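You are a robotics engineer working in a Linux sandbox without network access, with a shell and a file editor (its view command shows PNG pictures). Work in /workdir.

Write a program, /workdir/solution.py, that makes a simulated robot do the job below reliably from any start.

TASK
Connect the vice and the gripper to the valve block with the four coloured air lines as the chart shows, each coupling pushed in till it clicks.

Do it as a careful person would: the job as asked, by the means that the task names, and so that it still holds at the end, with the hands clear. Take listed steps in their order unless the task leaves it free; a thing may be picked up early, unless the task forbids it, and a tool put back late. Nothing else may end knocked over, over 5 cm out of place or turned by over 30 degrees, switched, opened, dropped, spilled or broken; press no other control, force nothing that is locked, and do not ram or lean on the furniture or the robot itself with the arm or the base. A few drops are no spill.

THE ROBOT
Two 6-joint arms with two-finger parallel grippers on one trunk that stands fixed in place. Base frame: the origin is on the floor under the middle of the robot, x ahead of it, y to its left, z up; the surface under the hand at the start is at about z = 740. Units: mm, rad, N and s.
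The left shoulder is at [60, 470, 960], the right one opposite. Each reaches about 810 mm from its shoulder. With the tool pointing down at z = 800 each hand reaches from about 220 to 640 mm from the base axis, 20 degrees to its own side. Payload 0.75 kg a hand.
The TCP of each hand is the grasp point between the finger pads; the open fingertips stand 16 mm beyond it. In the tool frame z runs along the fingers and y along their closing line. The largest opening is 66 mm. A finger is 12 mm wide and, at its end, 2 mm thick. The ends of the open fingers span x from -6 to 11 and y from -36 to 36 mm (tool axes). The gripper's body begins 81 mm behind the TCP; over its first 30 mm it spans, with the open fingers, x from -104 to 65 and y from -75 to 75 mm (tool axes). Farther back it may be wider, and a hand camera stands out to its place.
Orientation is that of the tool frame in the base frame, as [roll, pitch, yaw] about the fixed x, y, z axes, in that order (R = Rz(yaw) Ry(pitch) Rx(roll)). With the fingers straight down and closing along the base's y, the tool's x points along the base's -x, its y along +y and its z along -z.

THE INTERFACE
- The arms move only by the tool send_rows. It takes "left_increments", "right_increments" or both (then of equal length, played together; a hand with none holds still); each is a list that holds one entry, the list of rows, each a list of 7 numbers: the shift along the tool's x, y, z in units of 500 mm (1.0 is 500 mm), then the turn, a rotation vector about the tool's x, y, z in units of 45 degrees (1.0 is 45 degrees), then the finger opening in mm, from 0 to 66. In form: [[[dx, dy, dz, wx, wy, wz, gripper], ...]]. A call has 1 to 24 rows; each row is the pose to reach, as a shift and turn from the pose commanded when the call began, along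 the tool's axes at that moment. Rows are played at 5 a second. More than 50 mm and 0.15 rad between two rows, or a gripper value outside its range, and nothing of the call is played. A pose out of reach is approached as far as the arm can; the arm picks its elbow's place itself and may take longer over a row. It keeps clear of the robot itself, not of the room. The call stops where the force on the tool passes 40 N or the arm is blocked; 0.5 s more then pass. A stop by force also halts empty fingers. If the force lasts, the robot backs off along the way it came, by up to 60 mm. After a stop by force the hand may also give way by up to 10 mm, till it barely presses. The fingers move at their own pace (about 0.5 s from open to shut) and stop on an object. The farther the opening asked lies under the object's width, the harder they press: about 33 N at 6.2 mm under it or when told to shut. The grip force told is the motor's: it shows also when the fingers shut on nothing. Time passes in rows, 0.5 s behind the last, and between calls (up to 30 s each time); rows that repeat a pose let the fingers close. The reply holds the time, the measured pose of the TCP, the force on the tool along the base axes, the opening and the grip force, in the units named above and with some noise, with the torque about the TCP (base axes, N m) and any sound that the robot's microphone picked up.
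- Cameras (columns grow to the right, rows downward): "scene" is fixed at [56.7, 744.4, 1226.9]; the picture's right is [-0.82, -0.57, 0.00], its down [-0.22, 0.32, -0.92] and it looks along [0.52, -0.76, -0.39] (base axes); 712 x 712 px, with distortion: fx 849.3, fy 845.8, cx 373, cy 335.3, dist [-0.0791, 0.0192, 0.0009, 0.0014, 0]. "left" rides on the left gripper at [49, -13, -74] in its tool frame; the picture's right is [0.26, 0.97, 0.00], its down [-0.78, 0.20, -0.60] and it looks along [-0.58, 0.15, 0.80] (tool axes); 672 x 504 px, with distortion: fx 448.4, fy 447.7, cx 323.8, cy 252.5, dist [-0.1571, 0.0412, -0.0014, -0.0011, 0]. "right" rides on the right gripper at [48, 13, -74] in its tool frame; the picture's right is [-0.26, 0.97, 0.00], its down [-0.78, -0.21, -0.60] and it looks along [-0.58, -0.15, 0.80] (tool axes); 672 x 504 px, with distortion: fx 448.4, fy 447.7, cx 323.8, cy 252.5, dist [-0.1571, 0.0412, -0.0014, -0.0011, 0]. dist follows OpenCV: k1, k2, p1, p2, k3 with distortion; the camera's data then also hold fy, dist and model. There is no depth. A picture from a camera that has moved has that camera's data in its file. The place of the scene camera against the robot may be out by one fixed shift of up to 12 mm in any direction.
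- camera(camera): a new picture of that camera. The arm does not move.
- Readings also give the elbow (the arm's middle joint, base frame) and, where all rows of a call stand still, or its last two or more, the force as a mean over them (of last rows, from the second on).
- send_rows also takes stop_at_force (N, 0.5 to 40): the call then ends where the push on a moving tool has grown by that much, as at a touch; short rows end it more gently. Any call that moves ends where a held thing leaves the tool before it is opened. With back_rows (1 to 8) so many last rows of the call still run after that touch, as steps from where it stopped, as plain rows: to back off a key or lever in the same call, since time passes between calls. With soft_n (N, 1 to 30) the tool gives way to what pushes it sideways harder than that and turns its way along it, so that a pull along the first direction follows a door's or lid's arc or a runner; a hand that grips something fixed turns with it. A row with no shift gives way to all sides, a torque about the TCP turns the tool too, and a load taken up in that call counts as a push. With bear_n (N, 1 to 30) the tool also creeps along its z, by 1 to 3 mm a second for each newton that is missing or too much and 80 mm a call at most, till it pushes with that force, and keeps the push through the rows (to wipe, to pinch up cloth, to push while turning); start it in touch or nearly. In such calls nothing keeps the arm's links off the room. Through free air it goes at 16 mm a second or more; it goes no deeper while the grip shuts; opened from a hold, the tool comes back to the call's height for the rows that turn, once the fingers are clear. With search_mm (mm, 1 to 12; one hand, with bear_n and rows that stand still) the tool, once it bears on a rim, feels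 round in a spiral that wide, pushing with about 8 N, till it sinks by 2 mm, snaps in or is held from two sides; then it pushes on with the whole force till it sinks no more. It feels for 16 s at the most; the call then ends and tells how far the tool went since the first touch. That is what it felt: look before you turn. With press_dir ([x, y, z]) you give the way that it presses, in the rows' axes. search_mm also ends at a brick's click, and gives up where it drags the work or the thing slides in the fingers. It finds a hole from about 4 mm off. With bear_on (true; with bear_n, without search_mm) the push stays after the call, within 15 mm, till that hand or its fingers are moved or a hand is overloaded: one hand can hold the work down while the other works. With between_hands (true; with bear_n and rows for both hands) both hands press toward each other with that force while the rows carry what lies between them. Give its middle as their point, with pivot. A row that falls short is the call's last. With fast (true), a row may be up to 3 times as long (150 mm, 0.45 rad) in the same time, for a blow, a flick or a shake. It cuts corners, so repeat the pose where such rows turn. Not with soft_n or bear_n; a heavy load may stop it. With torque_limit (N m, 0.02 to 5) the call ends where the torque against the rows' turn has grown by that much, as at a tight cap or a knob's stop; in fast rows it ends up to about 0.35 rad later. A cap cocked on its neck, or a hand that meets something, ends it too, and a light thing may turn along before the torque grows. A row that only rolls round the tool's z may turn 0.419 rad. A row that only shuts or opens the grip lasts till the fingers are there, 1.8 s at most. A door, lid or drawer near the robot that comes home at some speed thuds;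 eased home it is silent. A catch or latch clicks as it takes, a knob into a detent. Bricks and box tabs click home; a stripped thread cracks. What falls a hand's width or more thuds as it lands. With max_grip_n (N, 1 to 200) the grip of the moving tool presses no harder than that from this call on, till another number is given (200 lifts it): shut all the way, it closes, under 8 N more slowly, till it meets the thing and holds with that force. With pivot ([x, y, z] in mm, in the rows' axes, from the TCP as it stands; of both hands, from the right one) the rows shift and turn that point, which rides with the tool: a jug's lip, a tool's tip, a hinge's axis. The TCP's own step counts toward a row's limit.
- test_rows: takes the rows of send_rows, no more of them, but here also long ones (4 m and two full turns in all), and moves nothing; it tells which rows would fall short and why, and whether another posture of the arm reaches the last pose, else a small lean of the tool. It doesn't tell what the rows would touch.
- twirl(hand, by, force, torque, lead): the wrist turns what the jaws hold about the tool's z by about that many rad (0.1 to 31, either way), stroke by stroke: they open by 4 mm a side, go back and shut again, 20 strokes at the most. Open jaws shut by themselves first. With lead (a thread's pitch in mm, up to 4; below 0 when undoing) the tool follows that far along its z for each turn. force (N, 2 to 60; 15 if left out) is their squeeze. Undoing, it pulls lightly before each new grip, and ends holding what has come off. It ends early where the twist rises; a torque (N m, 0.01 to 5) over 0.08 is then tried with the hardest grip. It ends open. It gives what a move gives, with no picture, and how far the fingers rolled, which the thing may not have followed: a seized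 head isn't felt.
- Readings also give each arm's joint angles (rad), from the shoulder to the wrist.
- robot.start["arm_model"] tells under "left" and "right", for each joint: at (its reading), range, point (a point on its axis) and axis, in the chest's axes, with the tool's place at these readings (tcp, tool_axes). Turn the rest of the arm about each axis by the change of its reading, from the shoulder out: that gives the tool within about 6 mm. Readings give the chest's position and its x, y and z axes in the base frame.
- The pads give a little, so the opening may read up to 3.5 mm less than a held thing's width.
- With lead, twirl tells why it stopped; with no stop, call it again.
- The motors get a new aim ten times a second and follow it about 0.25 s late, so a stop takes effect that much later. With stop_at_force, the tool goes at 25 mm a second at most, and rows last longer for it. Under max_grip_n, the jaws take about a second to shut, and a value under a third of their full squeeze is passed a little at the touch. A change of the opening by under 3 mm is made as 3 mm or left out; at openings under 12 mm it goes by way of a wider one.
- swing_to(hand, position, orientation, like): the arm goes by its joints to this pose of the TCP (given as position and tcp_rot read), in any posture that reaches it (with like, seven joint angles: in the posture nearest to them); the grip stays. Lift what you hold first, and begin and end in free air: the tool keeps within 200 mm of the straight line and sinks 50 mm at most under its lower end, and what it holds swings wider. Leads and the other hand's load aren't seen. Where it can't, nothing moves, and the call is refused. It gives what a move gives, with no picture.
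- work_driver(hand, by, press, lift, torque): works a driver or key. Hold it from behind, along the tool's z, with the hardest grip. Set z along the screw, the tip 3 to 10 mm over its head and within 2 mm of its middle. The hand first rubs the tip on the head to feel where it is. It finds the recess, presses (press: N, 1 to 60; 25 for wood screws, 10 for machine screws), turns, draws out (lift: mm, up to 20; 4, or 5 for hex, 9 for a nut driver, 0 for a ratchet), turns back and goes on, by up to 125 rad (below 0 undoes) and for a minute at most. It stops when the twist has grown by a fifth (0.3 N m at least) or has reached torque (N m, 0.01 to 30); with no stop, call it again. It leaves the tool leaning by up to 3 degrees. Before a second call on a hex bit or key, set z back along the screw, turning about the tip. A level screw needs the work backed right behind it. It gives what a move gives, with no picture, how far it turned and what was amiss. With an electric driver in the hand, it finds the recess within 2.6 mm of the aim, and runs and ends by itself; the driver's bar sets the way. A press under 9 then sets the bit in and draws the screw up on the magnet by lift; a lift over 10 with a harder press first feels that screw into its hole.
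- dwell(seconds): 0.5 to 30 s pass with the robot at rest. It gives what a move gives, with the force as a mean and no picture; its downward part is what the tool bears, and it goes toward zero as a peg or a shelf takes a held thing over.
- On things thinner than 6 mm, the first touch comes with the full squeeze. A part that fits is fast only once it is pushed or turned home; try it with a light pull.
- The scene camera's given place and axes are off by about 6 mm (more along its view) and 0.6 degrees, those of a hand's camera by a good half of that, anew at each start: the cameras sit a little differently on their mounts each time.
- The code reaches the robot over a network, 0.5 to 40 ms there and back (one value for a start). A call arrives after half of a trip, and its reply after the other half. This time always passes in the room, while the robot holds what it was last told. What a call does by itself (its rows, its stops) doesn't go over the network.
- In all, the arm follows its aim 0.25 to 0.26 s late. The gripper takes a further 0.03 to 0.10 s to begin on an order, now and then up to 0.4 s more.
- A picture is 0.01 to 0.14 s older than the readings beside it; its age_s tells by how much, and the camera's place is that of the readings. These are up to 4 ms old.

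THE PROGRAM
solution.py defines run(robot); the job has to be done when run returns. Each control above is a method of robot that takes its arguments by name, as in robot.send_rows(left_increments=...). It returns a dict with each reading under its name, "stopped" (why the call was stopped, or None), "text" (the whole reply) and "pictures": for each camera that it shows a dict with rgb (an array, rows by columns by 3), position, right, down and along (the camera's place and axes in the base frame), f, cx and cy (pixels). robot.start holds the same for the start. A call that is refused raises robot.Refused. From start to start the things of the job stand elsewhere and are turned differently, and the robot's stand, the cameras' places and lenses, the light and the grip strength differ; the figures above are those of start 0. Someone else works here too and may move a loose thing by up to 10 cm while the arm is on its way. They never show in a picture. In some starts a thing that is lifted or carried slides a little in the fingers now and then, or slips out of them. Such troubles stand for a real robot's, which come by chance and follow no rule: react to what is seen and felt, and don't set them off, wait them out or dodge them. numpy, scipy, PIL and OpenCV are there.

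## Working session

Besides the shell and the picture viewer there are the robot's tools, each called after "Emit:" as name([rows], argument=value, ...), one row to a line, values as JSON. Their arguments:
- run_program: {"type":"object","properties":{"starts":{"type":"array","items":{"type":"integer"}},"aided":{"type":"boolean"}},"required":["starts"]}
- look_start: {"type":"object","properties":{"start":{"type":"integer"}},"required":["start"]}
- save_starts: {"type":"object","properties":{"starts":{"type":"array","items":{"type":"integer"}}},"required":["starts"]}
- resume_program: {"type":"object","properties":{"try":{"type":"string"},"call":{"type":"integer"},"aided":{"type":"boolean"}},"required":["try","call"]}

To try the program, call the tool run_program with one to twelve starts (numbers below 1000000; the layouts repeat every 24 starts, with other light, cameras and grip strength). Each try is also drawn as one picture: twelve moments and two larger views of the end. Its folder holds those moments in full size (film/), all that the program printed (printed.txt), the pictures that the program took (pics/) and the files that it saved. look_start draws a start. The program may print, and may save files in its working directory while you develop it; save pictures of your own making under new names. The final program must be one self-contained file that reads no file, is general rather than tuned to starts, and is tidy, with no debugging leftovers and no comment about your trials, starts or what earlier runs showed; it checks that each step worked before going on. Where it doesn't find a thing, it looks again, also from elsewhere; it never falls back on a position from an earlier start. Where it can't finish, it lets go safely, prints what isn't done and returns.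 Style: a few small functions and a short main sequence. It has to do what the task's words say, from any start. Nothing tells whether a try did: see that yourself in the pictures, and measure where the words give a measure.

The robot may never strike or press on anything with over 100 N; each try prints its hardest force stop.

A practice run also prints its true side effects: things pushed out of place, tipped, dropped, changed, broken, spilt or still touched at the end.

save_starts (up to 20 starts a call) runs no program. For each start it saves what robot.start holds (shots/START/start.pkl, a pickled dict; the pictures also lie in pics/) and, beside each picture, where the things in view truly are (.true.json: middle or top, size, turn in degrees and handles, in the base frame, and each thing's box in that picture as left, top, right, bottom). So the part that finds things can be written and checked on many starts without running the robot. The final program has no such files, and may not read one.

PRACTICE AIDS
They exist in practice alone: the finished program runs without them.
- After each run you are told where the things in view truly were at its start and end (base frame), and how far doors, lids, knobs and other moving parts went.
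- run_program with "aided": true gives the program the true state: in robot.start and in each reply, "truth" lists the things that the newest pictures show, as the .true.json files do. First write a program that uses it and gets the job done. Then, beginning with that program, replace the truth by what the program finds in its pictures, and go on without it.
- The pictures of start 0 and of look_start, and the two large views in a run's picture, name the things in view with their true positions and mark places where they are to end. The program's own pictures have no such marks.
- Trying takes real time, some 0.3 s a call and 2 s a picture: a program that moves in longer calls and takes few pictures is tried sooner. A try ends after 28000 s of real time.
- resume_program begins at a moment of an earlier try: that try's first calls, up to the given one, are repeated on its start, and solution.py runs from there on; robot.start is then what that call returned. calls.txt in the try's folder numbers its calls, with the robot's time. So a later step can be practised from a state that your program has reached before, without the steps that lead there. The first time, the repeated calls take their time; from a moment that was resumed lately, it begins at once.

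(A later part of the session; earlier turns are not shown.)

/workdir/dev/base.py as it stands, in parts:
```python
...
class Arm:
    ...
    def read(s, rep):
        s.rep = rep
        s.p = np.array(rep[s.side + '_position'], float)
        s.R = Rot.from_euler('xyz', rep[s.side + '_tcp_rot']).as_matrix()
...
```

```bash
cd /workdir/dev; cat p2_arm.py; diff bak40/p4_job.py p4_job.py | head -300
```

```text
# ---------------------------------------------------------------- arms

JOINTS = [0, 1, 3, 4, 5, 6]
PLAY = np.array([0.0015, 0.013, 0.0065, 0.003, 0.0035, 0.0035])  # how far friction makes each joint trail its command
STIFFNESS = np.array([77.0, 260.0, 280.0, 75.0, 160.0, 8.0])  # N m per rad
WAIST_TORQUE = 9.5  # N m
FINGERS_DOWN = np.diag([-1.0, 1.0, -1.0])
OPEN, WIDE, SHUT_ON_HEXAGON = 28.0, 66.0, 15.0


def tool_pose(pos, heading, lean, roll=0.0):
    """The tool with its camera behind it, its fingers leaning forward by lean, rolled about the heading."""
    return Pose(pos, Rotation.from_euler("ZXY", [heading, roll, -lean], degrees=True).as_matrix() @ FINGERS_DOWN)


class Arm:
    """One arm. Its poses are true ones: the motors' readings, mended by the bias that the survey finds."""

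    def __init__(self, robot, side):
        self.robot, self.side = robot, side
        self.sign = 1 if side == "left" else -1
        self.model = robot.start["arm_model"][side]
        self.chest = Pose(robot.start["chest position"], np.transpose(robot.start["chest axes"]))
        self.shoulder = self.chest @ self.model["point"][1]
        self.bias, self.camera_shift = np.zeros(6), np.zeros(3)
        self.lead, self.opening = np.zeros(6), WIDE
        self.clicked = self.popped = False
        self.take_reading(robot.start)

    def take_reading(self, reply):
        def value(name):
            return np.array(reply[f"{self.side}_{name}"], float)
        self.read = Pose(value("position"), Rotation.from_euler("xyz", value("tcp_rot")).as_matrix())
        self.joints = self.solve(self.read, value("joint angles")[JOINTS])
        self.width, self.force = float(value("width")), value("force")
        self.listen(reply)
        self.text = reply["text"]  #DBG
        self.grasp, self.t = value("grasp_force"), reply["t"]  #DBG
        self.truth = reply.get("truth")  #DBG

    def listen(self, reply):
        self.clicked |= "snap" in reply["text"] or "click" in reply["text"]
        self.popped |= "heard: pop" in reply["text"]

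    @property
    def pose(self):
        return self.kinematics(self.joints + self.bias)[0]

    def look(self):
        reply = self.robot.camera(camera=self.side)
        trace("call", reply)  #DBG
        self.listen(reply)
        view = View(reply["pictures"][self.side])
        self.mount = self.read.inverse() @ view.camera
        view.camera = self.pose @ self.mount.shifted(self.camera_shift)
        return view

    def kinematics(self, joints):
        """The tool's pose and the Jacobian at these joint angles."""
        moved, axes, points = self.chest, [], []
        for joint, angle in zip(JOINTS, joints):
            axis, point = unit(np.array(self.model["axis"][joint])), np.array(self.model["point"][joint])
            axes.append(moved.rot @ axis)
            points.append(moved @ point)
            turn = cv2.Rodrigues(axis * (angle - self.model["at"][joint]))[0]
            moved = moved @ Pose(point - turn @ point, turn)
        tool = moved @ Pose(self.model["tcp"], Rotation.from_matrix(np.transpose(self.model["tool_axes"])).as_matrix())
        return tool, np.vstack([np.cross(axes, tool.pos - points).T, np.transpose(axes)])

    def solve(self, pose, joints):
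        """The joint angles near the given ones that put the tool at this pose."""
        weights = np.array([1, 1, 1, 200, 200, 200])
        for _ in range(3):
            tool, jacobian = self.kinematics(joints)
            jacobian, gap = jacobian * weights[:, None], tool.twist_to(pose) * weights
            joints = joints + np.linalg.solve(jacobian.T @ jacobian + 25 * np.eye(6), jacobian.T @ gap)
        return joints

    def angles_of(self, pose):
        """Heading, roll and lean of a tool pose; the heading is counted the way round that the wrist can turn."""
        heading, roll, pitch = Rotation.from_matrix(pose.rot @ FINGERS_DOWN).as_euler("ZXY", degrees=True)
        outward = heading_of(pose @ (0, 0, -200) - self.shoulder)
        return np.array([outward + (heading - outward + 180) % 360 - 180, roll, -pitch]), outward

    def stretch(self, pose):
        """How far the wrist is from the shoulder in this pose."""
        return np.linalg.norm(pose @ (0, 0, -200) - self.shoulder)

    def reaches(self, pose, margin=0.0):
        (heading, _, _), outward = self.angles_of(pose)
        return 225 < self.stretch(pose) < 592 - margin and abs(heading - outward) < 160 - margin

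    def follows(self, *poses):
        """Whether the hand can go through these poses without the wrist having to turn the long way round."""
        return all(self.reaches(pose) for pose in poses) and np.all(np.abs(np.diff([self.angles_of(pose)[0][0] for pose in poses])) < 180)

    def steps(self, start, end):
        """Joint angles that lead from start to end in steps short enough for rows."""
        step = self.kinematics(start)[0].twist_to(self.kinematics(end)[0])
        if np.linalg.norm(step[:3]) < 45 and np.linalg.norm(step[3:]) < 0.135:
            return [end]
        return self.steps(start, (start + end) / 2) + self.steps((start + end) / 2, end)

    def send(self, commands):
        """Plays joint commands as rows. Tells whether nothing stopped them."""
        low, high = np.array(self.model["range"])[JOINTS].T
        way = [self.joints + self.lead]
        for command in np.clip(commands, low + 0.03, high - 0.03):
            way += self.steps(way[-1], command)
        for part in np.array_split(way[1:], 1 + (len(way) - 2) // 24):
            origin = self.kinematics(self.joints + self.lead)[0].inverse()
            steps = [origin @ self.kinematics(command)[0] for command in part]
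            rows = [[*step.pos / 500, *Rotation.from_matrix(step.rot).as_rotvec() / (np.pi / 4), self.opening] for step in steps]
            reply = self.robot.send_rows(**{f"{self.side}_increments": [np.array(rows).tolist()]})
            self.take_reading(reply)
            trace("call", reply)  #DBG
            if reply["stopped"] or "out of reach" in reply["text"]:
                self.lead = np.zeros(6)
                return False
            self.lead = part[-1] - self.joints
        return True

    def move(self, *targets, pace=30.0):
        """Goes through the targets along straight lines, each joint's command leading it by its play."""
        way, end = [], np.r_[self.pose.pos, self.angles_of(self.pose)[0]]
        for target in targets:
            start, end = end, np.r_[target.pos, self.angles_of(target)[0]]
            count = 1 + int(max(np.linalg.norm((end - start)[:3]) / pace, np.abs(end - start)[3:].sum() / 6))
            way += [start + (end - start) * step / count for step in (*range(1, count), count - 0.25, count)]
        before, joints, lead, commands = self.joints, self.joints, np.clip(self.lead, -PLAY, PLAY), []
        for point in way:
            following = self.solve(tool_pose(point[:3], point[3], point[5], point[4]), joints + self.bias) - self.bias
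            lead = lead + ramp(np.abs(following - joints), 0, 0.001) * (PLAY * np.sign(following - joints) - lead)
            joints = following
            commands.append(joints + lead)
        done = self.send(commands)
        if done:
            self.lead = np.where(np.abs(self.joints - before) > 0.004, lead, np.clip(self.lead, -PLAY, PLAY))
        trace("move", self, targets[-1])  #DBG
        return done

    def grip(self, opening):
        self.opening = float(opening)
        self.send([self.joints + self.lead] * 3)

    def ease(self):
        """Stops pressing."""
        self.send([self.joints + self.lead / 2] + [self.joints] * 2)
        trace("move", self, self.pose)  #DBG

    def press(self, point, direction, force, pose=None):
        """Presses on a point, from the given pose or as it stands: each soft joint is bent by its own share of the force.

        What the waist cannot give without counting as blocked is made up by pressing a little aslant."""
        tool, jacobian = self.kinematics(self.joints + self.bias)
        ahead, aside = (jacobian.T @ np.r_[way, np.cross(point - tool.pos, way)] / 1000 for way in (direction, np.cross(UP, direction)))
        excess = force * ahead[0] - np.clip(force * ahead[0], -WAIST_TORQUE, WAIST_TORQUE)
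        shift, onward = (np.linalg.lstsq(jacobian, twist, rcond=1e-6)[0] for twist in (tool.twist_to(pose or tool), np.r_[direction, 0, 0, 0]))
        play = PLAY * np.clip((shift + onward) / 3e-4, -1, 1)
        command = self.joints + shift + play + (force * ahead - excess * aside / aside[0]) / STIFFNESS
        self.send([(self.joints + self.lead + command) / 2] + [command] * (3 if pose else 2))
        trace("move", self, self.pose)  #DBG
32c32
< FINGERTIPS = hand_points(SHUT_ON_HEXAGON)[:4]
---
> FINGERTIPS, OPEN_HAND = hand_points(SHUT_ON_HEXAGON)[:4], hand_points(WIDE)
100c100
<         """How far the hand stays from the blocks, the seated couplings and the platform."""
---
>         """How far the hand stays from the blocks, the seated couplings and the platform, which the robot shuns widely."""
102,103c102,103
<         points = tool @ hand_points(opening)
<         return min(gap_to(BLOCKS + plugs, self.row.inverse() @ points), gap_to(PLATFORM, points) - 8)
---
>         points = self.row.inverse() @ tool @ hand_points(opening)
>         return min(gap_to(BLOCKS + plugs, points), gap_to(PLATFORM, tool @ OPEN_HAND) - 11)
194c194
<         seen += [(score - 0.08 * job.tries_near(pose, 20), pose) for pose, score in found]
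---
>         seen += [(score - 0.08 * job.tries_near(pose, 9), pose) for pose, score in found]
261,264c261,264
< def close_on(arm, tool):
<     """Goes down to a grip, or until the fingertips touch, and shuts the fingers. Tells whether they hold something of a line's size."""
<     for gap, touch in ((10, 9), (4, 9), (1, 6)):
<         if not arm.move(backed_off(tool, gap), pace=6):
---
> def descend(arm, stages):
>     """Goes down by stages of (pose, force that means a touch), and eases off at a touch. Tells whether nothing stopped it."""
>     for pose, touch in stages:
>         if not arm.move(pose, pace=6):
268a269,279
>     return True
> 
> 
> def close_on(arm, tool, bare_hose=False):
>     """Goes down to a grip and shuts the fingers. Tells whether they hold something of a line's size."""
>     if not descend(arm, [(backed_off(tool, gap), touch) for gap, touch in ((10, 9), (4, 9), (2.5, 9), (1, 6))]):
>         return False
>     slope = abs(tool.rot[2, 1])
>     if bare_hose and slope > 0.1:  # the lower fingertip of a rolled hand rises as it closes, and would miss the hose
>         arm.grip(SHUT_ON_HEXAGON - 2)
>         descend(arm, [(arm.pose.shifted(-UP * slope * (OPEN - arm.opening) / 2), 7)])
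270c281
<     trace("gripped", arm.width, arm.grasp, gap)  #DBG
---
>     trace("gripped", arm.width, arm.grasp, 0)  #DBG
295c306
<     if not close_on(arm, tool):
---
>     if not close_on(arm, tool, bare_hose=(coupling.inverse() @ tool @ PAD)[0] < TAIL - 5):
308a320,327
> def shed(arm):
>     """Lets go over the open bench, with the fingers wide apart, so that a bent hose cannot stay wedged between them."""
>     arm.grip(OPEN)
>     arm.move(backed_off(arm.pose, 15), pace=15)
>     arm.grip(WIDE - 12)
>     arm.move(backed_off(arm.pose, 30), pace=15)
> 
> 
310,311c329,330
<     """Lowers what the hand holds at the tool's place until the fingertips are at the bench, and lets go."""
<     tool = tool.shifted(UP * (BENCH_Z + 2 - (tool @ FINGERTIPS)[:, 2].min()))
---
>     """Lowers what the hand holds at the tool's place until the fingertips are just over the bench, and lets go."""
>     tool = tool.shifted(UP * (BENCH_Z + 4 - (tool @ FINGERTIPS)[:, 2].min()))
314c333
<     let_go(arm)
---
>     shed(arm)
337c356
<                 total += 0.5 * job.tries_near(spot, 40) + 0.8 * (abs(arm.angles_of(tool)[0][0] - arm.angles_of(arm.pose)[0][0]) > 180)
---
>                 total += 0.3 * job.tries_near(spot, 40) + 0.8 * (abs(arm.angles_of(tool)[0][0] - arm.angles_of(arm.pose)[0][0]) > 180)
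364,366c383,387
<     if arm.move(backed_off(tool, 45), backed_off(tool, 22), pace=15) and close_on(arm, tool):
<         carry(arm, way[:1], way[1:])
<     let_go(arm)
---
>     taken = arm.move(backed_off(tool, 45), backed_off(tool, 22), pace=15) and close_on(arm, tool, bare_hose=True)
>     if taken and carry(arm, way[:1], way[1:]):
>         shed(arm)
>     else:
>         let_go(arm)
374c395,396
< LANDINGS = list(product((45, 80, 130, 180), (290, 340)))  # where their ends may be laid: back, aside
---
> LANDINGS = list(product((45, 80, 115, 145, 180), (290, 340)))  # where their ends may be laid: back, aside
> CRAMPED_X = 235.0  # ends that lie nearer to the robot than this are hard to take (base frame)
406c428
<     return min(LANDINGS, key=cost)
---
>     return min((place for place in LANDINGS if job.row.pos[0] - place[0] > CRAMPED_X + 50), key=cost)
430c452
< def pull_aside(job, colour, staying):
---
> def pull_aside(job, colour, staying, anyhow=False):
441,442c463,464
<     dangles = len(over_edge(job, points)) > 0
<     if not dangles and (colour in staying or not in_the_way):
---
>     ends, dangles = ends_of(job, points, side), len(over_edge(job, points)) > 0
>     if not (anyhow or dangles or ends[0] < CRAMPED_X or (in_the_way and colour not in staying)):
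445c467
<     ends, top = ends_of(job, points, side), 400 if dangles else 320
---
>     top = 400 if dangles else 320
714c736
<             options.append((cost + 0.4 * job.tries_near(end, 25) + arm.stretch(grip_pose(end)) / 1000, (arm, end, index)))
---
>             options.append((cost + 0.6 * job.tries_near(end, 9) + arm.stretch(grip_pose(end)) / 1000, (arm, end, index)))
725,726c747,748
<     job.tried.append(tool or end)
<     if cost > 2.4 + 0.12 * len(job.tried):
---
>     job.tried += [end, tool] if tool else [end]
>     if cost > 2.4 + 0.07 * len(job.tried):
739a762,770
> def rearrange(job, colour):
>     """Moves a line by its hose, when no end of it can be found or taken."""
>     if job.plugged(colour):
>         bring_out(job, colour)
>     else:
>         look_all_over(job)
>         pull_aside(job, colour, COLOURS, anyhow=True)
> 
> 
741c772
<     """Works on a line until both ends are in. An end that cannot be found or taken is brought out by its hose."""
---
>     """Works on a line until both ends are in."""
751c782
<             bring_out(job, colour)
---
>             rearrange(job, colour)
```

```bash
cd /workdir/dev; sed -n 420,492p p4_job.py; python3 an.py '045_*' 2>&1 | head -120
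```

```text
def landing(job, colour, taken):
    """The place (back, aside) for a line's ends that is near its lane and leaves it clear of the taken points."""
    backs, asides, _ = (job.row.inverse() @ taken * (-1, job.sides[colour], 0)).T

    def cost(place):
        covered = (np.abs(backs - place[0]) < 62) & (asides > place[1] - 45)
        return covered.sum() / 40 + abs(place[0] - job.lanes[colour]) / 100 + place[1] / 60
    return min((place for place in LANDINGS if job.row.pos[0] - place[0] > CRAMPED_X + 50), key=cost)


def over_edge(job, points):
    return points[(job.row.inverse() @ points)[:, 0] < 2 - BENCH_DEPTH]


def pull_in(job, colour):
    """Swings a line whose bend juts over the bench's edge about its ends, onto the bench. Tells whether it had to."""
    (points, hose), side = line_map(job, colour), job.sides[colour]
    jutting = over_edge(job, points)
    if not len(jutting) or np.ptp(jutting[:, 1]) < 45:
        return False
    ends = ends_of(job, points, side)
    x, y, _ = job.row.inverse() @ ends
    trace("PULLIN", colour, ends, jutting.mean(0))  #DBG

    def swinging(spot):
        place = job.row @ (-170, y + side * np.sqrt(max(np.sum((spot.pos - ends) ** 2) - (x + 170) ** 2, 0)), HOSE_Z - PORT_Z)
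        goal = Pose.of(place, spot.heading + heading_of(place - ends) - heading_of(spot.pos - ends))
        return [spot.shifted(UP * 25), goal.shifted(UP * 25), goal.shifted(UP * 10)]
    return haul(job, colour, hose, lambda spot: cdist([spot.pos], jutting).min() / 50 - np.linalg.norm(spot.pos - ends) / 60, swinging)


def pull_aside(job, colour, staying, anyhow=False):
    """Moves a line by its bend until it lies clear of the others, the edge and the stretch before the ports. Tells whether it had to.

    A line that dangles, or crosses another loose one and may be caught in it, is peeled off the bench and carried hanging."""
    (points, hose), side = line_map(job, colour), job.sides[colour]
    if not hose:
        return False
    others = {other: line_map(job, other)[0] for other in other_than(colour)}
    outline = cv2.convexHull(points[:, :2].astype(np.float32))
    crossing = [other for other in others if sum(cv2.pointPolygonTest(outline, point[:2], True) > 10 for point in others[other]) > 10]
    in_the_way = crossing or (side * (job.row.inverse() @ points)[:, 1]).min() < CLEAR_OF_PORTS
    ends, dangles = ends_of(job, points, side), len(over_edge(job, points)) > 0
    if not (anyhow or dangles or ends[0] < CRAMPED_X or (in_the_way and colour not in staying)):
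        return False
    back, aside = landing(job, colour, np.vstack([others[other] for other in staying if other != colour]))
    top = 400 if dangles else 320
    bend = min(max(np.linalg.norm(spot.pos - ends) for spot in hose), HALF_LINE)
    trace("ASIDE", colour, crossing, back, aside, bend, dangles)  #DBG

    def in_lane(spot, share, height):
        place = job.row @ (-back, side * min(aside + share * np.linalg.norm(spot.pos - ends), 610), HOSE_Z + height - PORT_Z)
        return Pose.of(place, spot.heading + 90 * side - heading_of(spot.pos - ends))

    def dragging(spot):
        return [spot.shifted(UP * 25), in_lane(spot, 1, 25), in_lane(spot, 1, 10)]

    def hanging(spot):
        way = [spot.shifted((ends - spot.pos) * share + UP * height) for share, height in ((0.05, 100), (0.2, 220), (0.33, top))]
        way += [in_lane(spot, share, height) for share, height in ((0.1, top), (0.1, top - 50), (0.45, 210), (0.75, 130), (1, 35), (1.1, 10))]
        return [Pose(pose.pos, Pose.of(roll=side * TILT * ramp(pose.pos[2] - HOSE_Z, 10, 250)).rot @ pose.rot) for pose in way]

    ways = [hanging, dragging] if (dangles or crossing) and not any(job.plugged(other) for other in crossing) else [dragging]
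    return any(haul(job, colour, hose, lambda spot: abs(bend - np.linalg.norm(spot.pos - ends)) / 40, way) for way in ways)


def make_room(job, first, waiting):
    """Gets the loose lines wholly onto the bench and the waiting ones aside, to be laid over the finished ones later.

    Tells whether it had to move any."""
    for turn in range(4):
        staying, moved = [colour for colour in COLOURS if colour not in waiting], False
===== 045_start108
@40 p16 ygrb as-r H(0.0,r) w5 as-b H(0.0,l) w5 as-g H(0.29,l) w5 as-y H(0.27,r) w5
@152 p36 r yellow 262,-298,108>vO/None c0.23 w16 put0.99
@170 p39 l yellow 295,-18,-40>C/0 c0.42 w13 f. *. OK
@203 p46 l yellow 346,132,70>vO/0 c0.0 w15 f.... R12..... *. OK
@246 p52
@257 p56 l green 253,383,-92>gO/None c0.97 w15 put0.88
@275 p59 l green 285,194,58>A/0 c0.0 w15 f... *. OK
@311 p66 r green 332,-109,-50>gO/0 c0.0 w15 f... *. OK
@347 p73
@358 p77 r red 325,-231,90>B/None c0.0 w16 put0.54
@376 p80 r red 392,-202,-20>gC/0 c0.0 w15 f... *. OK
@408 p86 l red 347,20,32>B/0 c0.0 w15 f *. OK
@438 p92
@449 p96 l blue 388,338,-80>D/0 c1.32! w5 put0.7
@468 p98 l blue 352,263,-40>D/0 c0.0 w15 f. *. OK
@499 p104 l blue 357,238,44>vC/0 c1.97! w5 put0.52 [reach, approached as far as the arm can: row 2 (row 2: the arm would meet the robot's body; short by 9.0 mm and 0.0 rad)]
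@528 p109 l blue 327,290,60>vC/0 c0.0 w15 f. *. OK
@559 p115 kO w15.... kC w15.... kA w15.... kB w15.... kC w14.... kD w16.... kO w15.... kC w16....
===== 045_start124
@35 p14 yrgb as-r H(0.0,r) w5 as-b H(0.05,l) w5 in-g H(-3.41,l) w5 as-g H(0.22,l) w5
@149 p34 r yellow 266,29,106>vO/None c0.0 w15 put0.78
@173 p38 l yellow 357,72,50>vO/0 c0.0 w15 f... *. OK
@205 p44 l yellow 354,161,-80>C/0 c0.0 w15 f *. OK
@233 p50
@244 p54 r red 405,-188,90>B/None c0.0 w15 put0.54
@264 p57 r red 459,-152,-20>gC/0 c0.0 w15 f... *. OK
@298 p63 l red 394,82,46>B/0 c0.0 w15 f *. OK
@327 p69
@338 p73 l green 263,394,-90>gO/None c0.99 w13 put0.83
@358 p76 l green 369,294,48>A/0 c1.16! w9 put0.49
@382 p79 l green 424,215,6>A/0 c0.0 w15 f. *. OK
@415 p86 r green 366,-35,-50>gO/0 c0.15 w15 f f. *. OK
@460 p96
@471 p100 l blue 404,404,-108>D/0 c0.0 w15 f f... *. OK
@515 p109 l blue 383,232,26>vC/0 c1.17! w7 put0.37 [ched as far as the arm can: row 1 (row 1: the arm can't take that pose from this posture; short by 0.0 mm and 0.052 rad)] [pop] kO w0 kA w15.... kB w15.... kC w13.... kD w15.... kO w15.... kC w15....
@636 p111 l blue 359,270,32>vC/0 c0.0 w15 f.... R9... *. OK
@680 p118 kC w15.... kA w15.... kB w15.... kC w13.... kD w13.... kO w15.... kC w15....
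@786 p118 l yellow 372,320,50>vO/0 c0.0 w15 f...... R10... *. OK
@832 p125 kO w13.... kC w15.... kA w13.... kB w15.... kC w13.... kD w13.... kO w13.... kC w13....
===== 045_start132
@40 p16 ygrb as-r H(0.0,r) w5 as-b H(0.0,l) w5 as-g H(0.33,l) w5 as-y H(0.39,r) w5 as-rx H(0.0,r) w5 [hed as far as the arm can: row 1 (row 1: the arm can't take that pose from this posture; short by 19.0 mm and 0.035 rad)] fast [hed as far as the arm can: row 1 (row 1: the arm can't take that pose from this posture; short by 15.0 mm and 0.035 rad)] as-bx H(0.0,l) w5 as-gx H(0.29,l) w5 as-rx H(0.48,r) w5 as-bx H(0.12,l) w4 as-gx H(0.44,l) w0 as-bx H(0.74,l) w5 as-gx H(1.56,l) w5
@371 p68 r yellow 249,-252,110>vO/None c1.27! w7 put0.92
@390 p70 l yellow 284,-19,-42>C/0 c0.04 w15 f *. OK
@422 p77 l yellow 334,143,72>vO/0 c0.0 w15 f... *. OK
@454 p83 as-bx H(0.03,l) w5 as-bx H(0.12,l) w5 as-bx H(0.04,l) w5 as-bx H(0.54,l) w5
@575 p103 l green 307,396,-76>gO/None c0.02 w15 put0.89
@594 p106 l green 306,-125,-90>A/0 c0.0 w15 f. *. OK
@642 p119 B H(inf,N) H(inf,N) H(inf,N) H(inf,N) H(1.42,r) [ch, approached as far as the arm can: row 1 (row 1: the arm would meet the robot's body; short by 12.0 mm and 0.017 rad)] w5 [F] fast
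@690 p131 B H(inf,N) H(1.71,l) w2
@732 p143 B H(inf,N) H(inf,N) H(inf,N) H(1.3,l) w2 fast [F]
@777 p155 B H(inf,N) H(inf,N) H(0.02,r) [reach, approached as far as the arm can: row 1 (row 1: the arm would meet the robot's body; short by 4.0 mm and 0.0 rad)]
@818 p167 B H(inf,N) H(inf,N) H(0.34,r) w0
@863 p179 B H(inf,N) H(inf,N) H(inf,N) H(inf,N) H(0.78,l) w0
@905 p191 B H(1.52,l) w5
@950 p203 B H(inf,N) H(inf,N) H(inf,N) H(inf,N) H(inf,N) H(inf,N) H(0.2,l) w0
@990 p215 B H(inf,N) H(inf,N) H(inf,N) H(inf,N) H(inf,N) H(inf,N) H(inf,N) H(0.71,l) w0
@1032 p227 B H(inf,N) H(inf,N) H(inf,N) H(inf,N) H(inf,N) H(inf,N) H(0.58,l) w3 [F]
@1079 p239 B H(inf,N) H(inf,N) H(inf,N) H(inf,N) H(inf,N) H(inf,N) H(inf,N) H(inf,N) H(inf,N) H(inf,N) H(inf,N) H(inf,N)
@1110 p251 B H(inf,N) H(inf,N) H(inf,N) H(inf,N) H(inf,N) H(inf,N) H(inf,N) H(inf,N) H(inf,N) H(inf,N) H(inf,N) H(inf,N)
@1140 p263 B H(inf,N) H(inf,N) H(inf,N) H(inf,N) H(inf,N) H(inf,N) H(inf,N) H(inf,N) H(inf,N) H(inf,N) H(inf,N) H(inf,N)
@1170 p275 B H(inf,N) H(inf,N) H(inf,N) H(inf,N) H(inf,N) H(inf,N) H(inf,N) H(inf,N) H(inf,N) H(inf,N) H(inf,N) H(inf,N)
@1200 p287
@1210 p291 r red 370,-248,90>B/None c0.0 w15 put0.56
@1229 p294 r red 385,-193,-20>gC/0 c0.0 w15 f *. OK
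@1258 p300 l red 340,14,48>B/0 c0.0 w15 f *. OK
@1287 p306
@1298 p310 l blue 350,320,-92>D/0 c0.0 w15 f. *. OK
@1327 p316 B H(3.29,l) w4
@1355 p321 l blue 310,319,70>vC/0 c0.0 w15 f. *. OK
@1385 p327 kO w16.... kC w13.... kA w15.... kB w15.... kC w16.... kD w15.... kC w16....
@1491 p327 B H(inf,N) H(inf,N) H(inf,N) H(inf,N) H(inf,N) H(inf,N) H(inf,N) H(inf,N) H(inf,N) H(inf,N) H(inf,N) H(inf,N)
@1523 p339 B H(inf,N) H(inf,N) H(inf,N) H(inf,N) H(inf,N) H(inf,N) H(inf,N) H(inf,N) H(inf,N) H(inf,N) H(inf,N) H(inf,N)
@1553 p351 B H(inf,N) H(inf,N) H(inf,N) H(inf,N) H(inf,N) H(inf,N) H(inf,N) H(inf,N) H(inf,N) H(inf,N) H(inf,N) H(inf,N)
@1583 p363 B H(inf,N) H(inf,N) H(inf,N) H(inf,N) H(inf,N) H(inf,N) H(inf,N) H(inf,N) H(inf,N) H(inf,N) H(inf,N) H(inf,N)
@1613 p375 B H(inf,N) H(inf,N) H(inf,N) H(inf,N) H(inf,N) H(inf,N) H(inf,N) H(inf,N) H(inf,N) H(inf,N) H(inf,N) H(inf,N)
@1643 p387 B H(inf,N) H(inf,N) H(inf,N) H(inf,N) H(inf,N) H(inf,N) H(inf,N) H(inf,N) H(inf,N) H(inf,N) H(inf,N) H(inf,N)
@1673 p399 B H(inf,N) H(inf,N) H(inf,N) H(inf,N) H(inf,N) H(inf,N) H(inf,N) H(inf,N) H(inf,N) H(inf,N) H(inf,N) H(inf,N)
@1703 p411 B H(inf,N) H(inf,N) H(inf,N) H(inf,N) H(inf,N) H(inf,N) H(inf,N) H(inf,N) H(inf,N) H(inf,N) H(inf,N) H(inf,N)
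@1733 p423 B H(inf,N) H(inf,N) H(inf,N) H(inf,N) H(inf,N) H(inf,N) H(inf,N) H(inf,N) H(inf,N) H(inf,N) H(inf,N) H(inf,N)
@1763 p435 B H(inf,N) H(inf,N) H(inf,N) H(inf,N) H(inf,N) H(inf,N) H(inf,N) H(inf,N) H(inf,N) H(inf,N) H(inf,N) H(inf,N)
@1793 p447 B H(inf,N) H(inf,N) H(inf,N) H(inf,N) H(inf,N) H(inf,N) H(inf,N) H(inf,N) H(inf,N) H(inf,N) H(inf,N) H(inf,N)
@1823 p459 B H(inf,N) H(inf,N) H(inf,N) H(inf,N) H(inf,N) H(inf,N) H(inf,N) H(inf,N) H(inf,N) H(inf,N) H(inf,N) H(inf,N)
@1853 p471 B H(inf,N) H(inf,N) H(inf,N) H(inf,N) H(inf,N) H(inf,N) H(inf,N) H(inf,N) H(inf,N) H(inf,N) H(inf,N) H(inf,N)
@1883 p483 B H(inf,N) H(inf,N) H(inf,N) H(inf,N) H(inf,N) H(inf,N) H(inf,N) H(inf,N) H(inf,N) H(inf,N) H(inf,N) H(inf,N)
@1913 p495 B H(inf,N) H(inf,N) H(inf,N) H(inf,N) H(inf,N) H(inf,N) H(inf,N) H(inf,N) H(inf,N) H(inf,N) H(inf,N) H(inf,N)
@1943 p507 B H(inf,N) H(inf,N) H(inf,N) H(inf,N) H(inf,N) H(inf,N) H(inf,N) H(inf,N) H(inf,N) H(inf,N) H(inf,N) H(inf,N)
@1973 p519 kO w15.... kC w13.... kA w15.... kB w15.... kC w15.... kD w15.... kC w15....
@2078 p519 B H(inf,N) H(inf,N) H(inf,N) H(inf,N) H(inf,N) H(inf,N) H(inf,N) H(inf,N) H(inf,N) H(inf,N) H(inf,N) H(inf,N)
@2110 p531 B H(inf,N) H(inf,N) H(inf,N) H(inf,N) H(inf,N) H(inf,N) H(inf,N) H(inf,N) H(inf,N) H(inf,N) H(inf,N) H(inf,N)
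@2140 p543 B H(inf,N) H(inf,N) H(inf,N) H(inf,N) H(inf,N) H(inf,N) H(inf,N) H(inf,N) H(inf,N) H(inf,N) H(inf,N) H(inf,N)
@2170 p555 B H(inf,N) H(inf,N) H(inf,N) H(inf,N) H(inf,N) H(inf,N) H(inf,N) H(inf,N) H(inf,N) H(inf,N) H(inf,N) H(inf,N)
@2200 p567 B H(inf,N) H(inf,N) H(inf,N) H(inf,N) H(inf,N) H(inf,N) H(inf,N) H(inf,N) H(inf,N) H(inf,N) H(inf,N) H(inf,N)
@2230 p579 B H(inf,N) H(inf,N) H(inf,N) H(inf,N) H(inf,N) H(inf,N) H(inf,N) H(inf,N) H(inf,N) H(inf,N) H(inf,N) H(inf,N)
@2260 p591 B H(inf,N) H(inf,N) H(inf,N) H(inf,N) H(inf,N) H(inf,N) H(inf,N) H(inf,N) H(inf,N) H(inf,N) H(inf,N) H(inf,N)
@2290 p603 B H(inf,N) H(inf,N) H(inf,N) H(inf,N) H(inf,N) H(inf,N) H(inf,N) H(inf,N) H(inf,N) H(inf,N) H(inf,N) H(inf,N)
@2320 p615 B H(inf,N) H(inf,N) H(inf,N) H(inf,N) H(inf,N) H(inf,N) H(inf,N) H(inf,N) H(inf,N) H(inf,N) H(inf,N) H(inf,N)
@2350 p627 B H(inf,N) H(inf,N) H(inf,N) H(inf,N) H(inf,N) H(inf,N) H(inf,N) H(inf,N) H(inf,N) H(inf,N) H(inf,N) H(inf,N)
@2380 p639 B H(inf,N) H(inf,N) H(inf,N) H(inf,N) H(inf,N) H(inf,N) H(inf,N) H(inf,N) H(inf,N) H(inf,N) H(inf,N) H(inf,N)
@2410 p651 B H(inf,N) H(inf,N) H(inf,N) H(inf,N) H(inf,N) H(inf,N) H(inf,N) H(inf,N) H(inf,N) H(inf,N) H(inf,N) H(inf,N)
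@2440 p663 B H(inf,N) H(inf,N) H(inf,N) H(inf,N) H(inf,N) H(inf,N) H(inf,N) H(inf,N) H(inf,N) H(inf,N) H(inf,N) H(inf,N)
@2470 p675 B H(inf,N) H(inf,N) H(inf,N) H(inf,N) H(inf,N) H(inf,N) H(inf,N) H(inf,N) H(inf,N) H(inf,N) H(inf,N) H(inf,N)
@2500 p687 B H(inf,N) H(inf,N) H(inf,N) H(inf,N) H(inf,N) H(inf,N) H(inf,N) H(inf,N) H(inf,N) H(inf,N) H(inf,N) H(inf,N)
@2530 p699 B H(inf,N) H(inf,N) H(inf,N) H(inf,N) H(inf,N) H(inf,N) H(inf,N) H(inf,N) H(inf,N) H(inf,N) H(inf,N) H(inf,N)
@2560 p711 kO w15.... kC w14.... kA w14.... kB w15.... kC w16.... kD [slip] w0 kC w15....
===== 045_start133
@39 p16 ygrb as-rx H(0.0,r) w5 as-b H(0.24,l) w5 as-g H(0.21,l) w5
@128 p32 l yellow 321,92,80>vO/0 c0.01 w15 f.... *. OK
@163 p38 l yellow 401,122,-22>C/0 c0.0 w15 f. *. OK
@193 p44
@204 p48 l green 245,334,-92>gO/None c1.1 w14 put0.8
@221 p51 l green 265,217,64>A/0 c1.1! w6 put0.28
@245 p54 l green 335,139,12>A/0 c0.0 w15 f. *. OK
@279 p61 r green 337,-98,-50>gO/0 c0.0 w15 f. *. OK
@313 p68
@324 p72 r red 334,-265,90>B/None c0.0 w15 put0.59
@342 p75 r red 398,-228,-22>gC/0 c0.0 w15 f f. *. OK
@387 p84 l red 343,8,32>B/0 c0.0 w15 f f *. OK
@429 p93
@440 p97 l blue 365,338,-90>D/0 c0.0 w15 f. *. OK
```

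```bash
cd /workdir; ls runs | sed 's/_start/ /' | awk '{a[$1]=a[$1]" "$2"("$2%24")"} END{for(k in a) print k,a[k]}' | sort | tail -16; python3 dev/an.py '045_start134' | cut -c1-400; python3 dev/an.py '045_start158' | cut -c1-400; python3 dev/an.py '045_start156' | cut -c1-400; cat dev/tm.py
```

```text
030  44(20)
031  26(2) 29(5) 40(16) 43(19) 46(22) 56(8) 68(20) 71(23)
032  46(22)
033  46(22)
034  46(22)
035  68(20)
036  71(23)
037  25(1) 29(5) 30(6) 33(9) 42(18) 46(22) 68(20) 71(23)
038  25(1)
039  25(1)
040  45(21) 49(1) 50(2) 54(6) 58(10) 64(16) 67(19) 73(1)
041  53(5) 59(11) 63(15) 70(22) 78(6) 80(8) 82(10) 88(16) 91(19) 92(20) 95(23) 97(1)
042  88(16)
043  100(4) 103(7) 105(9) 107(11) 108(12) 109(13) 110(14) 112(16) 113(17) 114(18) 96(0) 99(3)
044  108(12)
045  108(12) 124(4) 132(12) 133(13) 134(14) 138(18) 156(12) 158(14)
===== 045_start134
@39 p16 gybr as-b H(0.0,l) w5 as-r H(0.02,r) w5 as-y H(0.29,r) w5 as-rx H(0.15,r) w5 [hed as far as the arm can: row 3 (row 3: the arm can't take that pose from this posture; short by 12.0 mm and 0.035 rad)] fast [hed as far as the arm can: row 1 (row 1: the arm can't take that pose from this posture; short by 15.0 mm and 0.052 rad)] as-yx H(0.71,r) w0 as-rx H(0.74,r) [F] as-yx H(0.79,r) w5
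@213 p48 l green 218,5,-110>gO/None c1.66! w6 put0.46
@230 p50 r green 355,-123,-4>A/0 c0.0 w15 f.... *. OK
@275 p60 r green 358,-189,-50>gO/0 c0.0 w15 f.... R8 *. OK
@323 p70
@334 p74 r yellow 370,-415,102>vO/None c1.39! w0
@351 p76 r yellow 371,-415,104>vO/None c2.23! w5 put1.57
@378 p79 l yellow 283,122,170>vO/0 c0.0 w15 f. *. OK
@412 p86 r yellow 306,-198,-110>C/0 c0.0 w15 f. *. OK
@454 p96
@465 p100 l blue 320,241,-90>D/None c0.0 w15 put0.67
@485 p103 r blue 346,-139,-26>D/0 c0.0 w15 f *. OK
@526 p113 l blue 359,131,48>vC/0 c0.0 w15 f *. OK
@559 p120
@570 p124 r red 312,-352,90>B/0 c2.04! w5 put1.14
@591 p126 r red 329,-49,86>gC/0 cinf! B H(0.53,r) [F]
@616 p133 r red 328,-49,84>gC/0 cinf! B H(0.79,r) w5
@653 p141 r red 284,-5,78>B/0 c0.12 w13 f *. OK
@685 p148 r red 396,-184,-50>gC/0 c0.26 w13 f. *. OK
@715 p154 kO w13.... kC w15.... kA w15.... kB w13.... kC w13.... kD w15.... kO w15.... kC w13....
===== 045_start158
@39 p16 gybr as-b H(0.0,l) w5 as-r H(0.0,r) w5 as-y H(0.19,r) w5 as-yx H(0.0,r) w5 as-rx H(0.12,r) w5 as-yx H(0.12,r) w5 as-rx H(0.08,r) w5 as-yx H(0.0,r) w5
@261 p52 l green 217,3,-110>gO/None c1.35 [ach, approached as far as the arm can: row 13 (row 13: the arm would meet the robot's body; short by 4.0 mm and 0.0 rad)] w15 put0.48
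@281 p55 r green 358,-133,-18>A/0 c0.0 w15 f... *. OK
@318 p62 r green 345,-181,-54>gO/0 c0.0 w15 f... *. OK
@350 p68 as-rx H(0.1,r) w5
@389 p76 r yellow 283,-354,90>vO/None c1.1! w6 put1.48
@408 p78 l yellow 333,183,160>vO/0 c1.0! w14 put0.25
@432 p81 l yellow 349,125,74>vO/0 c0.0 w15 f... *. OK
@469 p88 r yellow 208,-147,-100>C/0 c5.54! B H(1.34,l) [ach, approached as far as the arm can: row 1 (row 1: the arm would meet the robot's body; short by 9.0 mm and 0.017 rad)] w5
@503 p95 r yellow 246,-26,-90>C/0 c0.33 w14 f *. OK
@533 p101
@544 p105 l blue 331,244,-100>D/None c0.0 w15 put0.63
@564 p108 l blue 409,214,10>vC/0 c1.01 w15 f... *. OK
@597 p114 r blue 354,23,-34>D/0 c0.0 w15 f *. OK
@626 p120
@637 p124 r red 409,-320,80>B/0 c0.0 w15 put0.39 FAIL
@658 p128 r red 336,-136,-8>B/0 c0.0 w15 f. *. OK
@688 p134 r red 350,-215,-30>gC/0 c3.27 B H(inf,N) H(inf,N) H(inf,N) H(inf,N) H(5.65,r) w5 fast
@721 p140 r red 344,-198,150>gC/0 c1.5! w5 put0.21
@751 p145 r red 314,-302,-60>gC/0 c0.0 w15 f. *. OK
@782 p151 kO w14.... kC w14.... kA w13.... kB w15.... kC w14.... kD w13.... kO w14.... kC w15....
===== 045_start156
@42 p17 ygrb as-r H(0.0,r) w5 as-b H(0.0,l) w5 as-g H(0.54,l) w5 as-y H(0.2,r) w5
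@157 p37 r yellow 265,-299,110>vO/None c0.41 w15 put0.98
@176 p40 l yellow 292,-16,-40>C/0 c0.12 w15 f *. OK
@208 p47 l yellow 346,137,70>vO/0 c0.0 w15 f.... R9. *. OK
@248 p53
@259 p57 l green 250,386,-90>gO/None c0.83 w14 put0.89
@278 p60 l green 307,184,52>A/0 c2.88 B H(1.46,l) w5
@317 p69 l green 304,119,66>A/0 c0.22 w15 f *. OK
@349 p76 r green 367,-122,-46>gO/0 c0.0 w15 f *. OK
@382 p83
@393 p87 r red 349,-233,82>B/None c0.0 w15 put0.53
@411 p90 r red 409,-211,-18>gC/0 c0.0 w15 f *. OK
@440 p96 l red 344,7,30>B/0 c0.0 w15 f *. OK
@469 p102
@480 p106 l blue 340,341,-86>D/0 c0.0 w15 f. *. OK
@510 p112 l blue 395,277,32>vC/0 c4.36! B H(0.76,l) w5
@543 p118 l blue 351,265,32>vC/0 c1.2! w4 put0.33
@562 p120 l blue 309,332,62>vC/0 c0.0 w15 f... *. OK
@594 p126 kO w15.... kC w13.... kA w15.... kB w15.... kC w15.... kD w15.... kO w15.... kC w15....
# top-down maps from the logged overview pictures: tm.py RUN [k...]
import sys,re,cv2,numpy as np,pickle,glob
sys.path.insert(0,'/workdir/dev'); import dbg, off
d='/workdir/runs/'+sys.argv[1]
log=open(d+'/log.txt').read()
ns=[int(n) for n in re.findall(r'pic (\d+) map',log)]
groups=[ns[i:i+4] for i in range(0,len(ns),4)]
ks=[int(k) for k in sys.argv[2:]] or range(len(groups))
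xs,ys=np.arange(560,130,-2.),np.arange(680,-680,-2.)
grid=np.stack(np.meshgrid(xs,ys,[744.],indexing='ij'),-1)[:,:,0]
out=[]
for k in ks:
    if k>=len(groups): break
    best=np.zeros(grid.shape[:2]); im=np.zeros(grid.shape[:2]+(3,),np.uint8)
    for n in groups[k]:
        v,_=off.load(sys.argv[1],n); pic=cv2.GaussianBlur(dbg.canvas(v),(0,0),1)
        px=v.project(grid).astype(np.float32)
        s=cv2.remap(pic,px[...,0],px[...,1],cv2.INTER_LINEAR)
        r=v.camera.pos-grid; st=r[...,2]/np.linalg.norm(r,axis=-1)*np.where(s.max(-1)>55,1,0.1)*(s.max(-1)>0)
        m=st>best; im[m]=s[m]; best[m]=st[m]
    cv2.putText(im,f'{k} p{groups[k][0]}',(5,18),0,0.55,(0,255,255),2); out.append(im)
cv2.imwrite('/workdir/v/a.png',dbg.grid(out,2))
```

```bash
cd /workdir; for s in 132 133 134; do python3 dev/tm.py 045_start$s 0 1 2 3; cp v/a.png v/m$s.png; done; python3 -c "
import cv2,numpy as np
ims=[cv2.imread(f'/workdir/v/m{s}.png') for s in (132,133,134)]
cv2.imwrite('/workdir/v/a.png',np.vstack(ims)); print(np.vstack(ims).shape)"
```

```text
(1290, 1360, 3)
```

View /workdir/v/a.png

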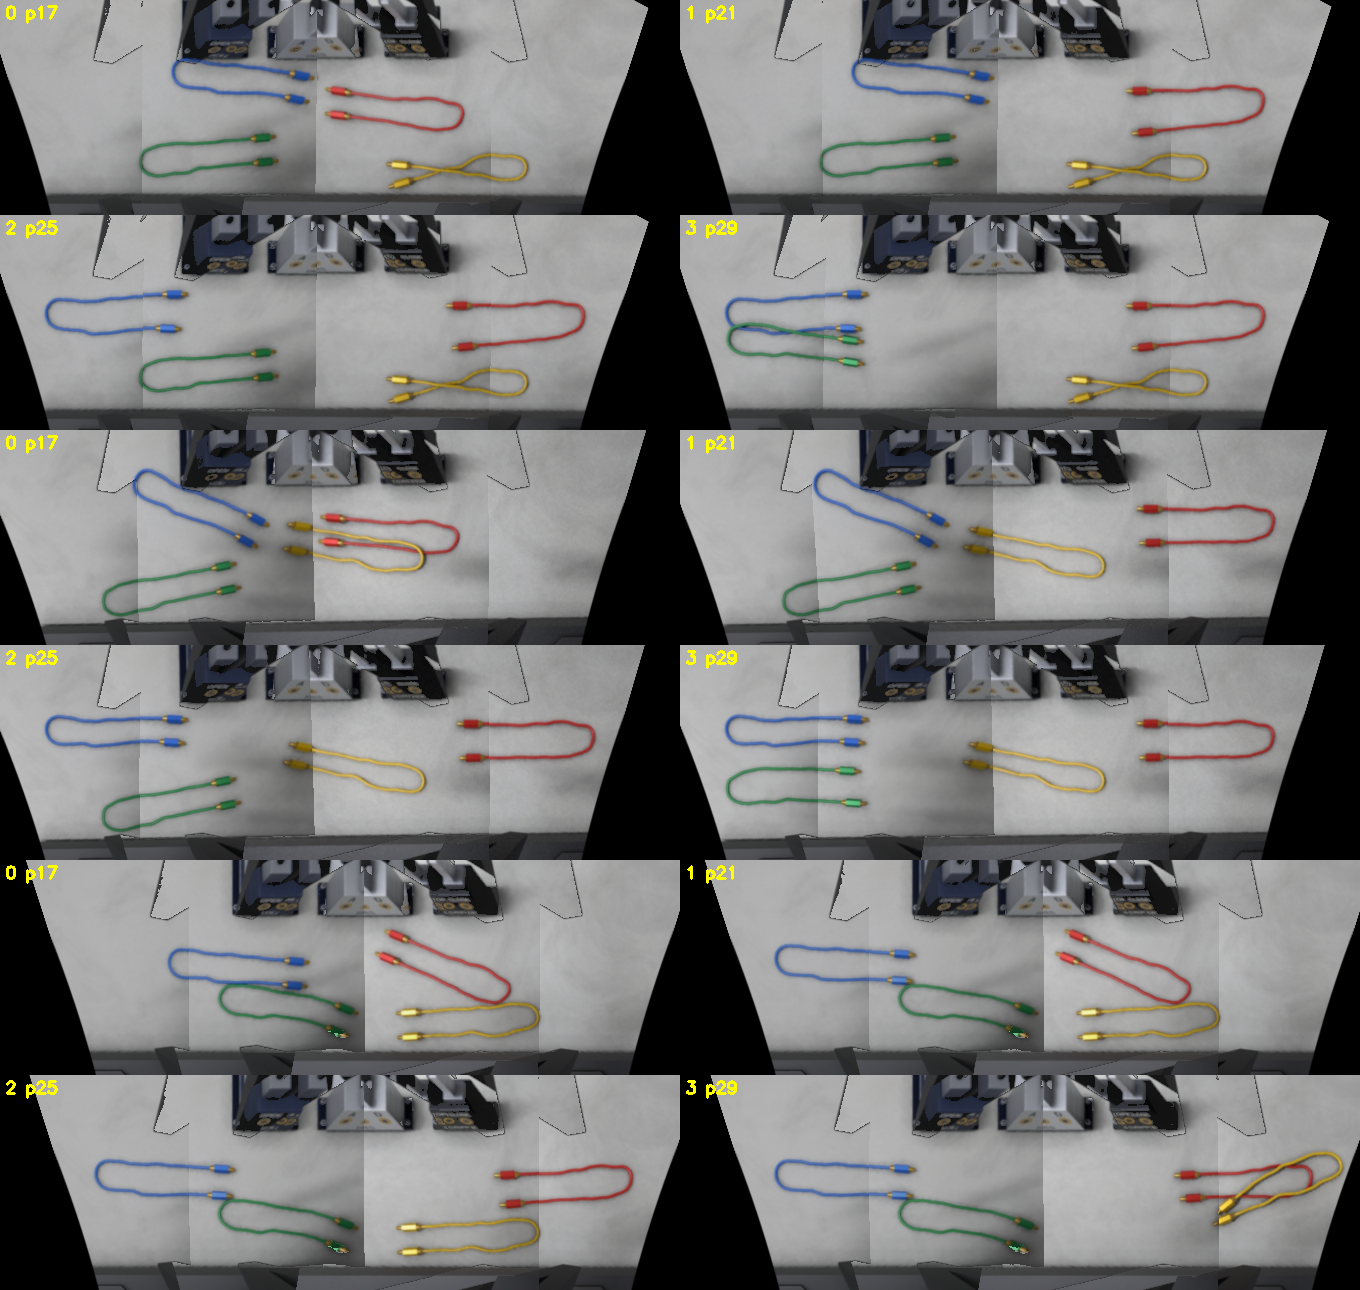

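```bash
cd /workdir; python3 - <<'E'
import glob,re,pickle
rows={}
for d in sorted(glob.glob('runs/04[0135]_*')):
    s=int(d.split('start')[1]); log=open(d+'/log.txt').read()
    m=re.search(r'ORDER (.*)',log)
    r=re.search(r'(?i)row (.*)',log)
    rows[s%24]=(s, r.group(1)[:60] if r else None, m.group(1)[:120] if m else None)
for k in sorted(rows): print(k,rows[k])
E
```

```text
0 (96, '[538.9 191.4 776.3] hpr[-0.2  3.1 -0.4] 201.0', "['yellow', 'green', 'blue', 'red'] {'red': 80.0, 'yellow': 180.0, 'green': 180.0, 'blue': 80.0}")
1 (97, '[546.8 199.6 783.4] hpr[ 1.2  1.8 -0.4] 201.0', "['yellow', 'green', 'blue', 'red'] {'red': 80.0, 'yellow': 180.0, 'green': 180.0, 'blue': 80.0}")
2 (50, '[495.8 189.3 781.2] hpr[-3.5  0.1  0.7] 154.0', "['yellow', 'green', 'red', 'blue'] {'red': 80.0, 'yellow': 180.0, 'green': 180.0, 'blue': 80.0}")
3 (99, '[539.2 173.  770.7] hpr[4.6 2.6 0.8] 154.0', "['yellow', 'green', 'blue', 'red'] {'red': 80.0, 'yellow': 180.0, 'green': 180.0, 'blue': 80.0}")
4 (124, '[488.6 218.9 776.7] hpr[ 1.6  2.  -1.4] 120.5', "['yellow', 'red', 'green', 'blue'] {'red': 80.0, 'yellow': 180.0, 'green': 180.0, 'blue': 80.0}")
5 (53, '[542.9 164.8 777.4] hpr[2.2 2.3 1.5] 154.0', "['yellow', 'green', 'blue', 'red'] {'red': 80.0, 'yellow': 180.0, 'green': 180.0, 'blue': 80.0}")
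6 (78, '[556.2 196.  782.2] hpr[-2.7  2.   2.6] 201.0', "['yellow', 'green', 'blue', 'red'] {'red': 80.0, 'yellow': 180.0, 'green': 180.0, 'blue': 80.0}")
7 (103, '[489.5 167.8 778.8] hpr[ 1.1  1.9 -0.1] 59.25', "['yellow', 'red', 'green', 'blue'] {'red': 80.0, 'yellow': 180.0, 'green': 180.0, 'blue': 80.0}")
8 (80, '[544.4 195.3 789.9] hpr[ 2.2 -1.3 -0.3] 92.4', "['yellow', 'red', 'green', 'blue'] {'red': 80.0, 'yellow': 180.0, 'green': 180.0, 'blue': 80.0}")
9 (105, '[491.7 194.3 778.6] hpr[0.6 1.5 0. ] 201.0', "['yellow', 'green', 'blue', 'red'] {'red': 80.0, 'yellow': 180.0, 'green': 180.0, 'blue': 80.0}")
10 (82, '[495.  211.6 780.5] hpr[-2.4  0.7  0.3] 120.5', "['yellow', 'red', 'green', 'blue'] {'red': 80.0, 'yellow': 180.0, 'green': 180.0, 'blue': 80.0}")
11 (107, '[561.  168.8 784.4] hpr[-1.1 -0.3  6.1] 154.0', "['yellow', 'green', 'blue', 'red'] {'red': 80.0, 'yellow': 180.0, 'green': 180.0, 'blue': 80.0}")
12 (156, '[454.9 164.9 780.2] hpr[-4.   1.2  1.4] 120.5', "['yellow', 'green', 'red', 'blue'] {'red': 80.0, 'yellow': 180.0, 'green': 180.0, 'blue': 80.0}")
13 (133, '[462.8 167.5 785.9] hpr[ 0.2 -2.8  0.3] 120.5', "['yellow', 'green', 'red', 'blue'] {'red': 80.0, 'yellow': 180.0, 'green': 180.0, 'blue': 80.0}")
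14 (158, '[453.1 155.2 790. ] hpr[-1.5  0.2  3.4] 201.0', "['green', 'yellow', 'blue', 'red'] {'red': 80.0, 'yellow': 180.0, 'green': 180.0, 'blue': 80.0}")
15 (63, '[557.1 161.2 782.3] hpr[2.1 0.8 2.3] 154.0', "['yellow', 'green', 'blue', 'red'] {'red': 80.0, 'yellow': 180.0, 'green': 180.0, 'blue': 80.0}")
16 (112, '[541.2 159.1 775.7] hpr[-1.5  2.3  3.3] 154.0', "['yellow', 'green', 'blue', 'red'] {'red': 180.0, 'yellow': 80.0, 'green': 180.0, 'blue': 80.0}")
17 (113, '[552.6 155.5 783.9] hpr[ 1.4 -0.6  1.4] 154.0', "['yellow', 'green', 'blue', 'red'] {'red': 80.0, 'yellow': 180.0, 'green': 180.0, 'blue': 80.0}")
18 (138, '[489.1 213.9 775.2] hpr[3.5 3.4 0.5] 201.0', "['yellow', 'green', 'blue', 'red'] {'red': 80.0, 'yellow': 180.0, 'green': 180.0, 'blue': 80.0}")
19 (91, '[489.4 176.4 785.9] hpr[-3.2  2.1  0.2] 201.0', "['yellow', 'green', 'blue', 'red'] {'red': 180.0, 'yellow': 80.0, 'green': 180.0, 'blue': 80.0}")
20 (92, '[567.2 201.7 786.9] hpr[-3.1 -2.2  4.5] 201.0', "['yellow', 'green', 'blue', 'red'] {'red': 80.0, 'yellow': 180.0, 'green': 180.0, 'blue': 80.0}")
21 (45, '[508.9 216.9 776.2] hpr[-0.5  0.4  3.9] 154.0', "['yellow', 'green', 'red', 'blue'] {'red': 80.0, 'yellow': 180.0, 'green': 180.0, 'blue': 80.0}")
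22 (70, '[496.8 119.8 777.1] hpr[-0.1  2.4  1.6] 201.0', "['green', 'blue', 'yellow', 'red'] {'red': 80.0, 'yellow': 180.0, 'green': 180.0, 'blue': 80.0}")
23 (95, '[556.9 148.  788.6] hpr[ 4.1 -1.1  4.6] 120.5', "['yellow', 'green', 'blue', 'red'] {'red': 80.0, 'yellow': 180.0, 'green': 180.0, 'blue': 80.0}")
```

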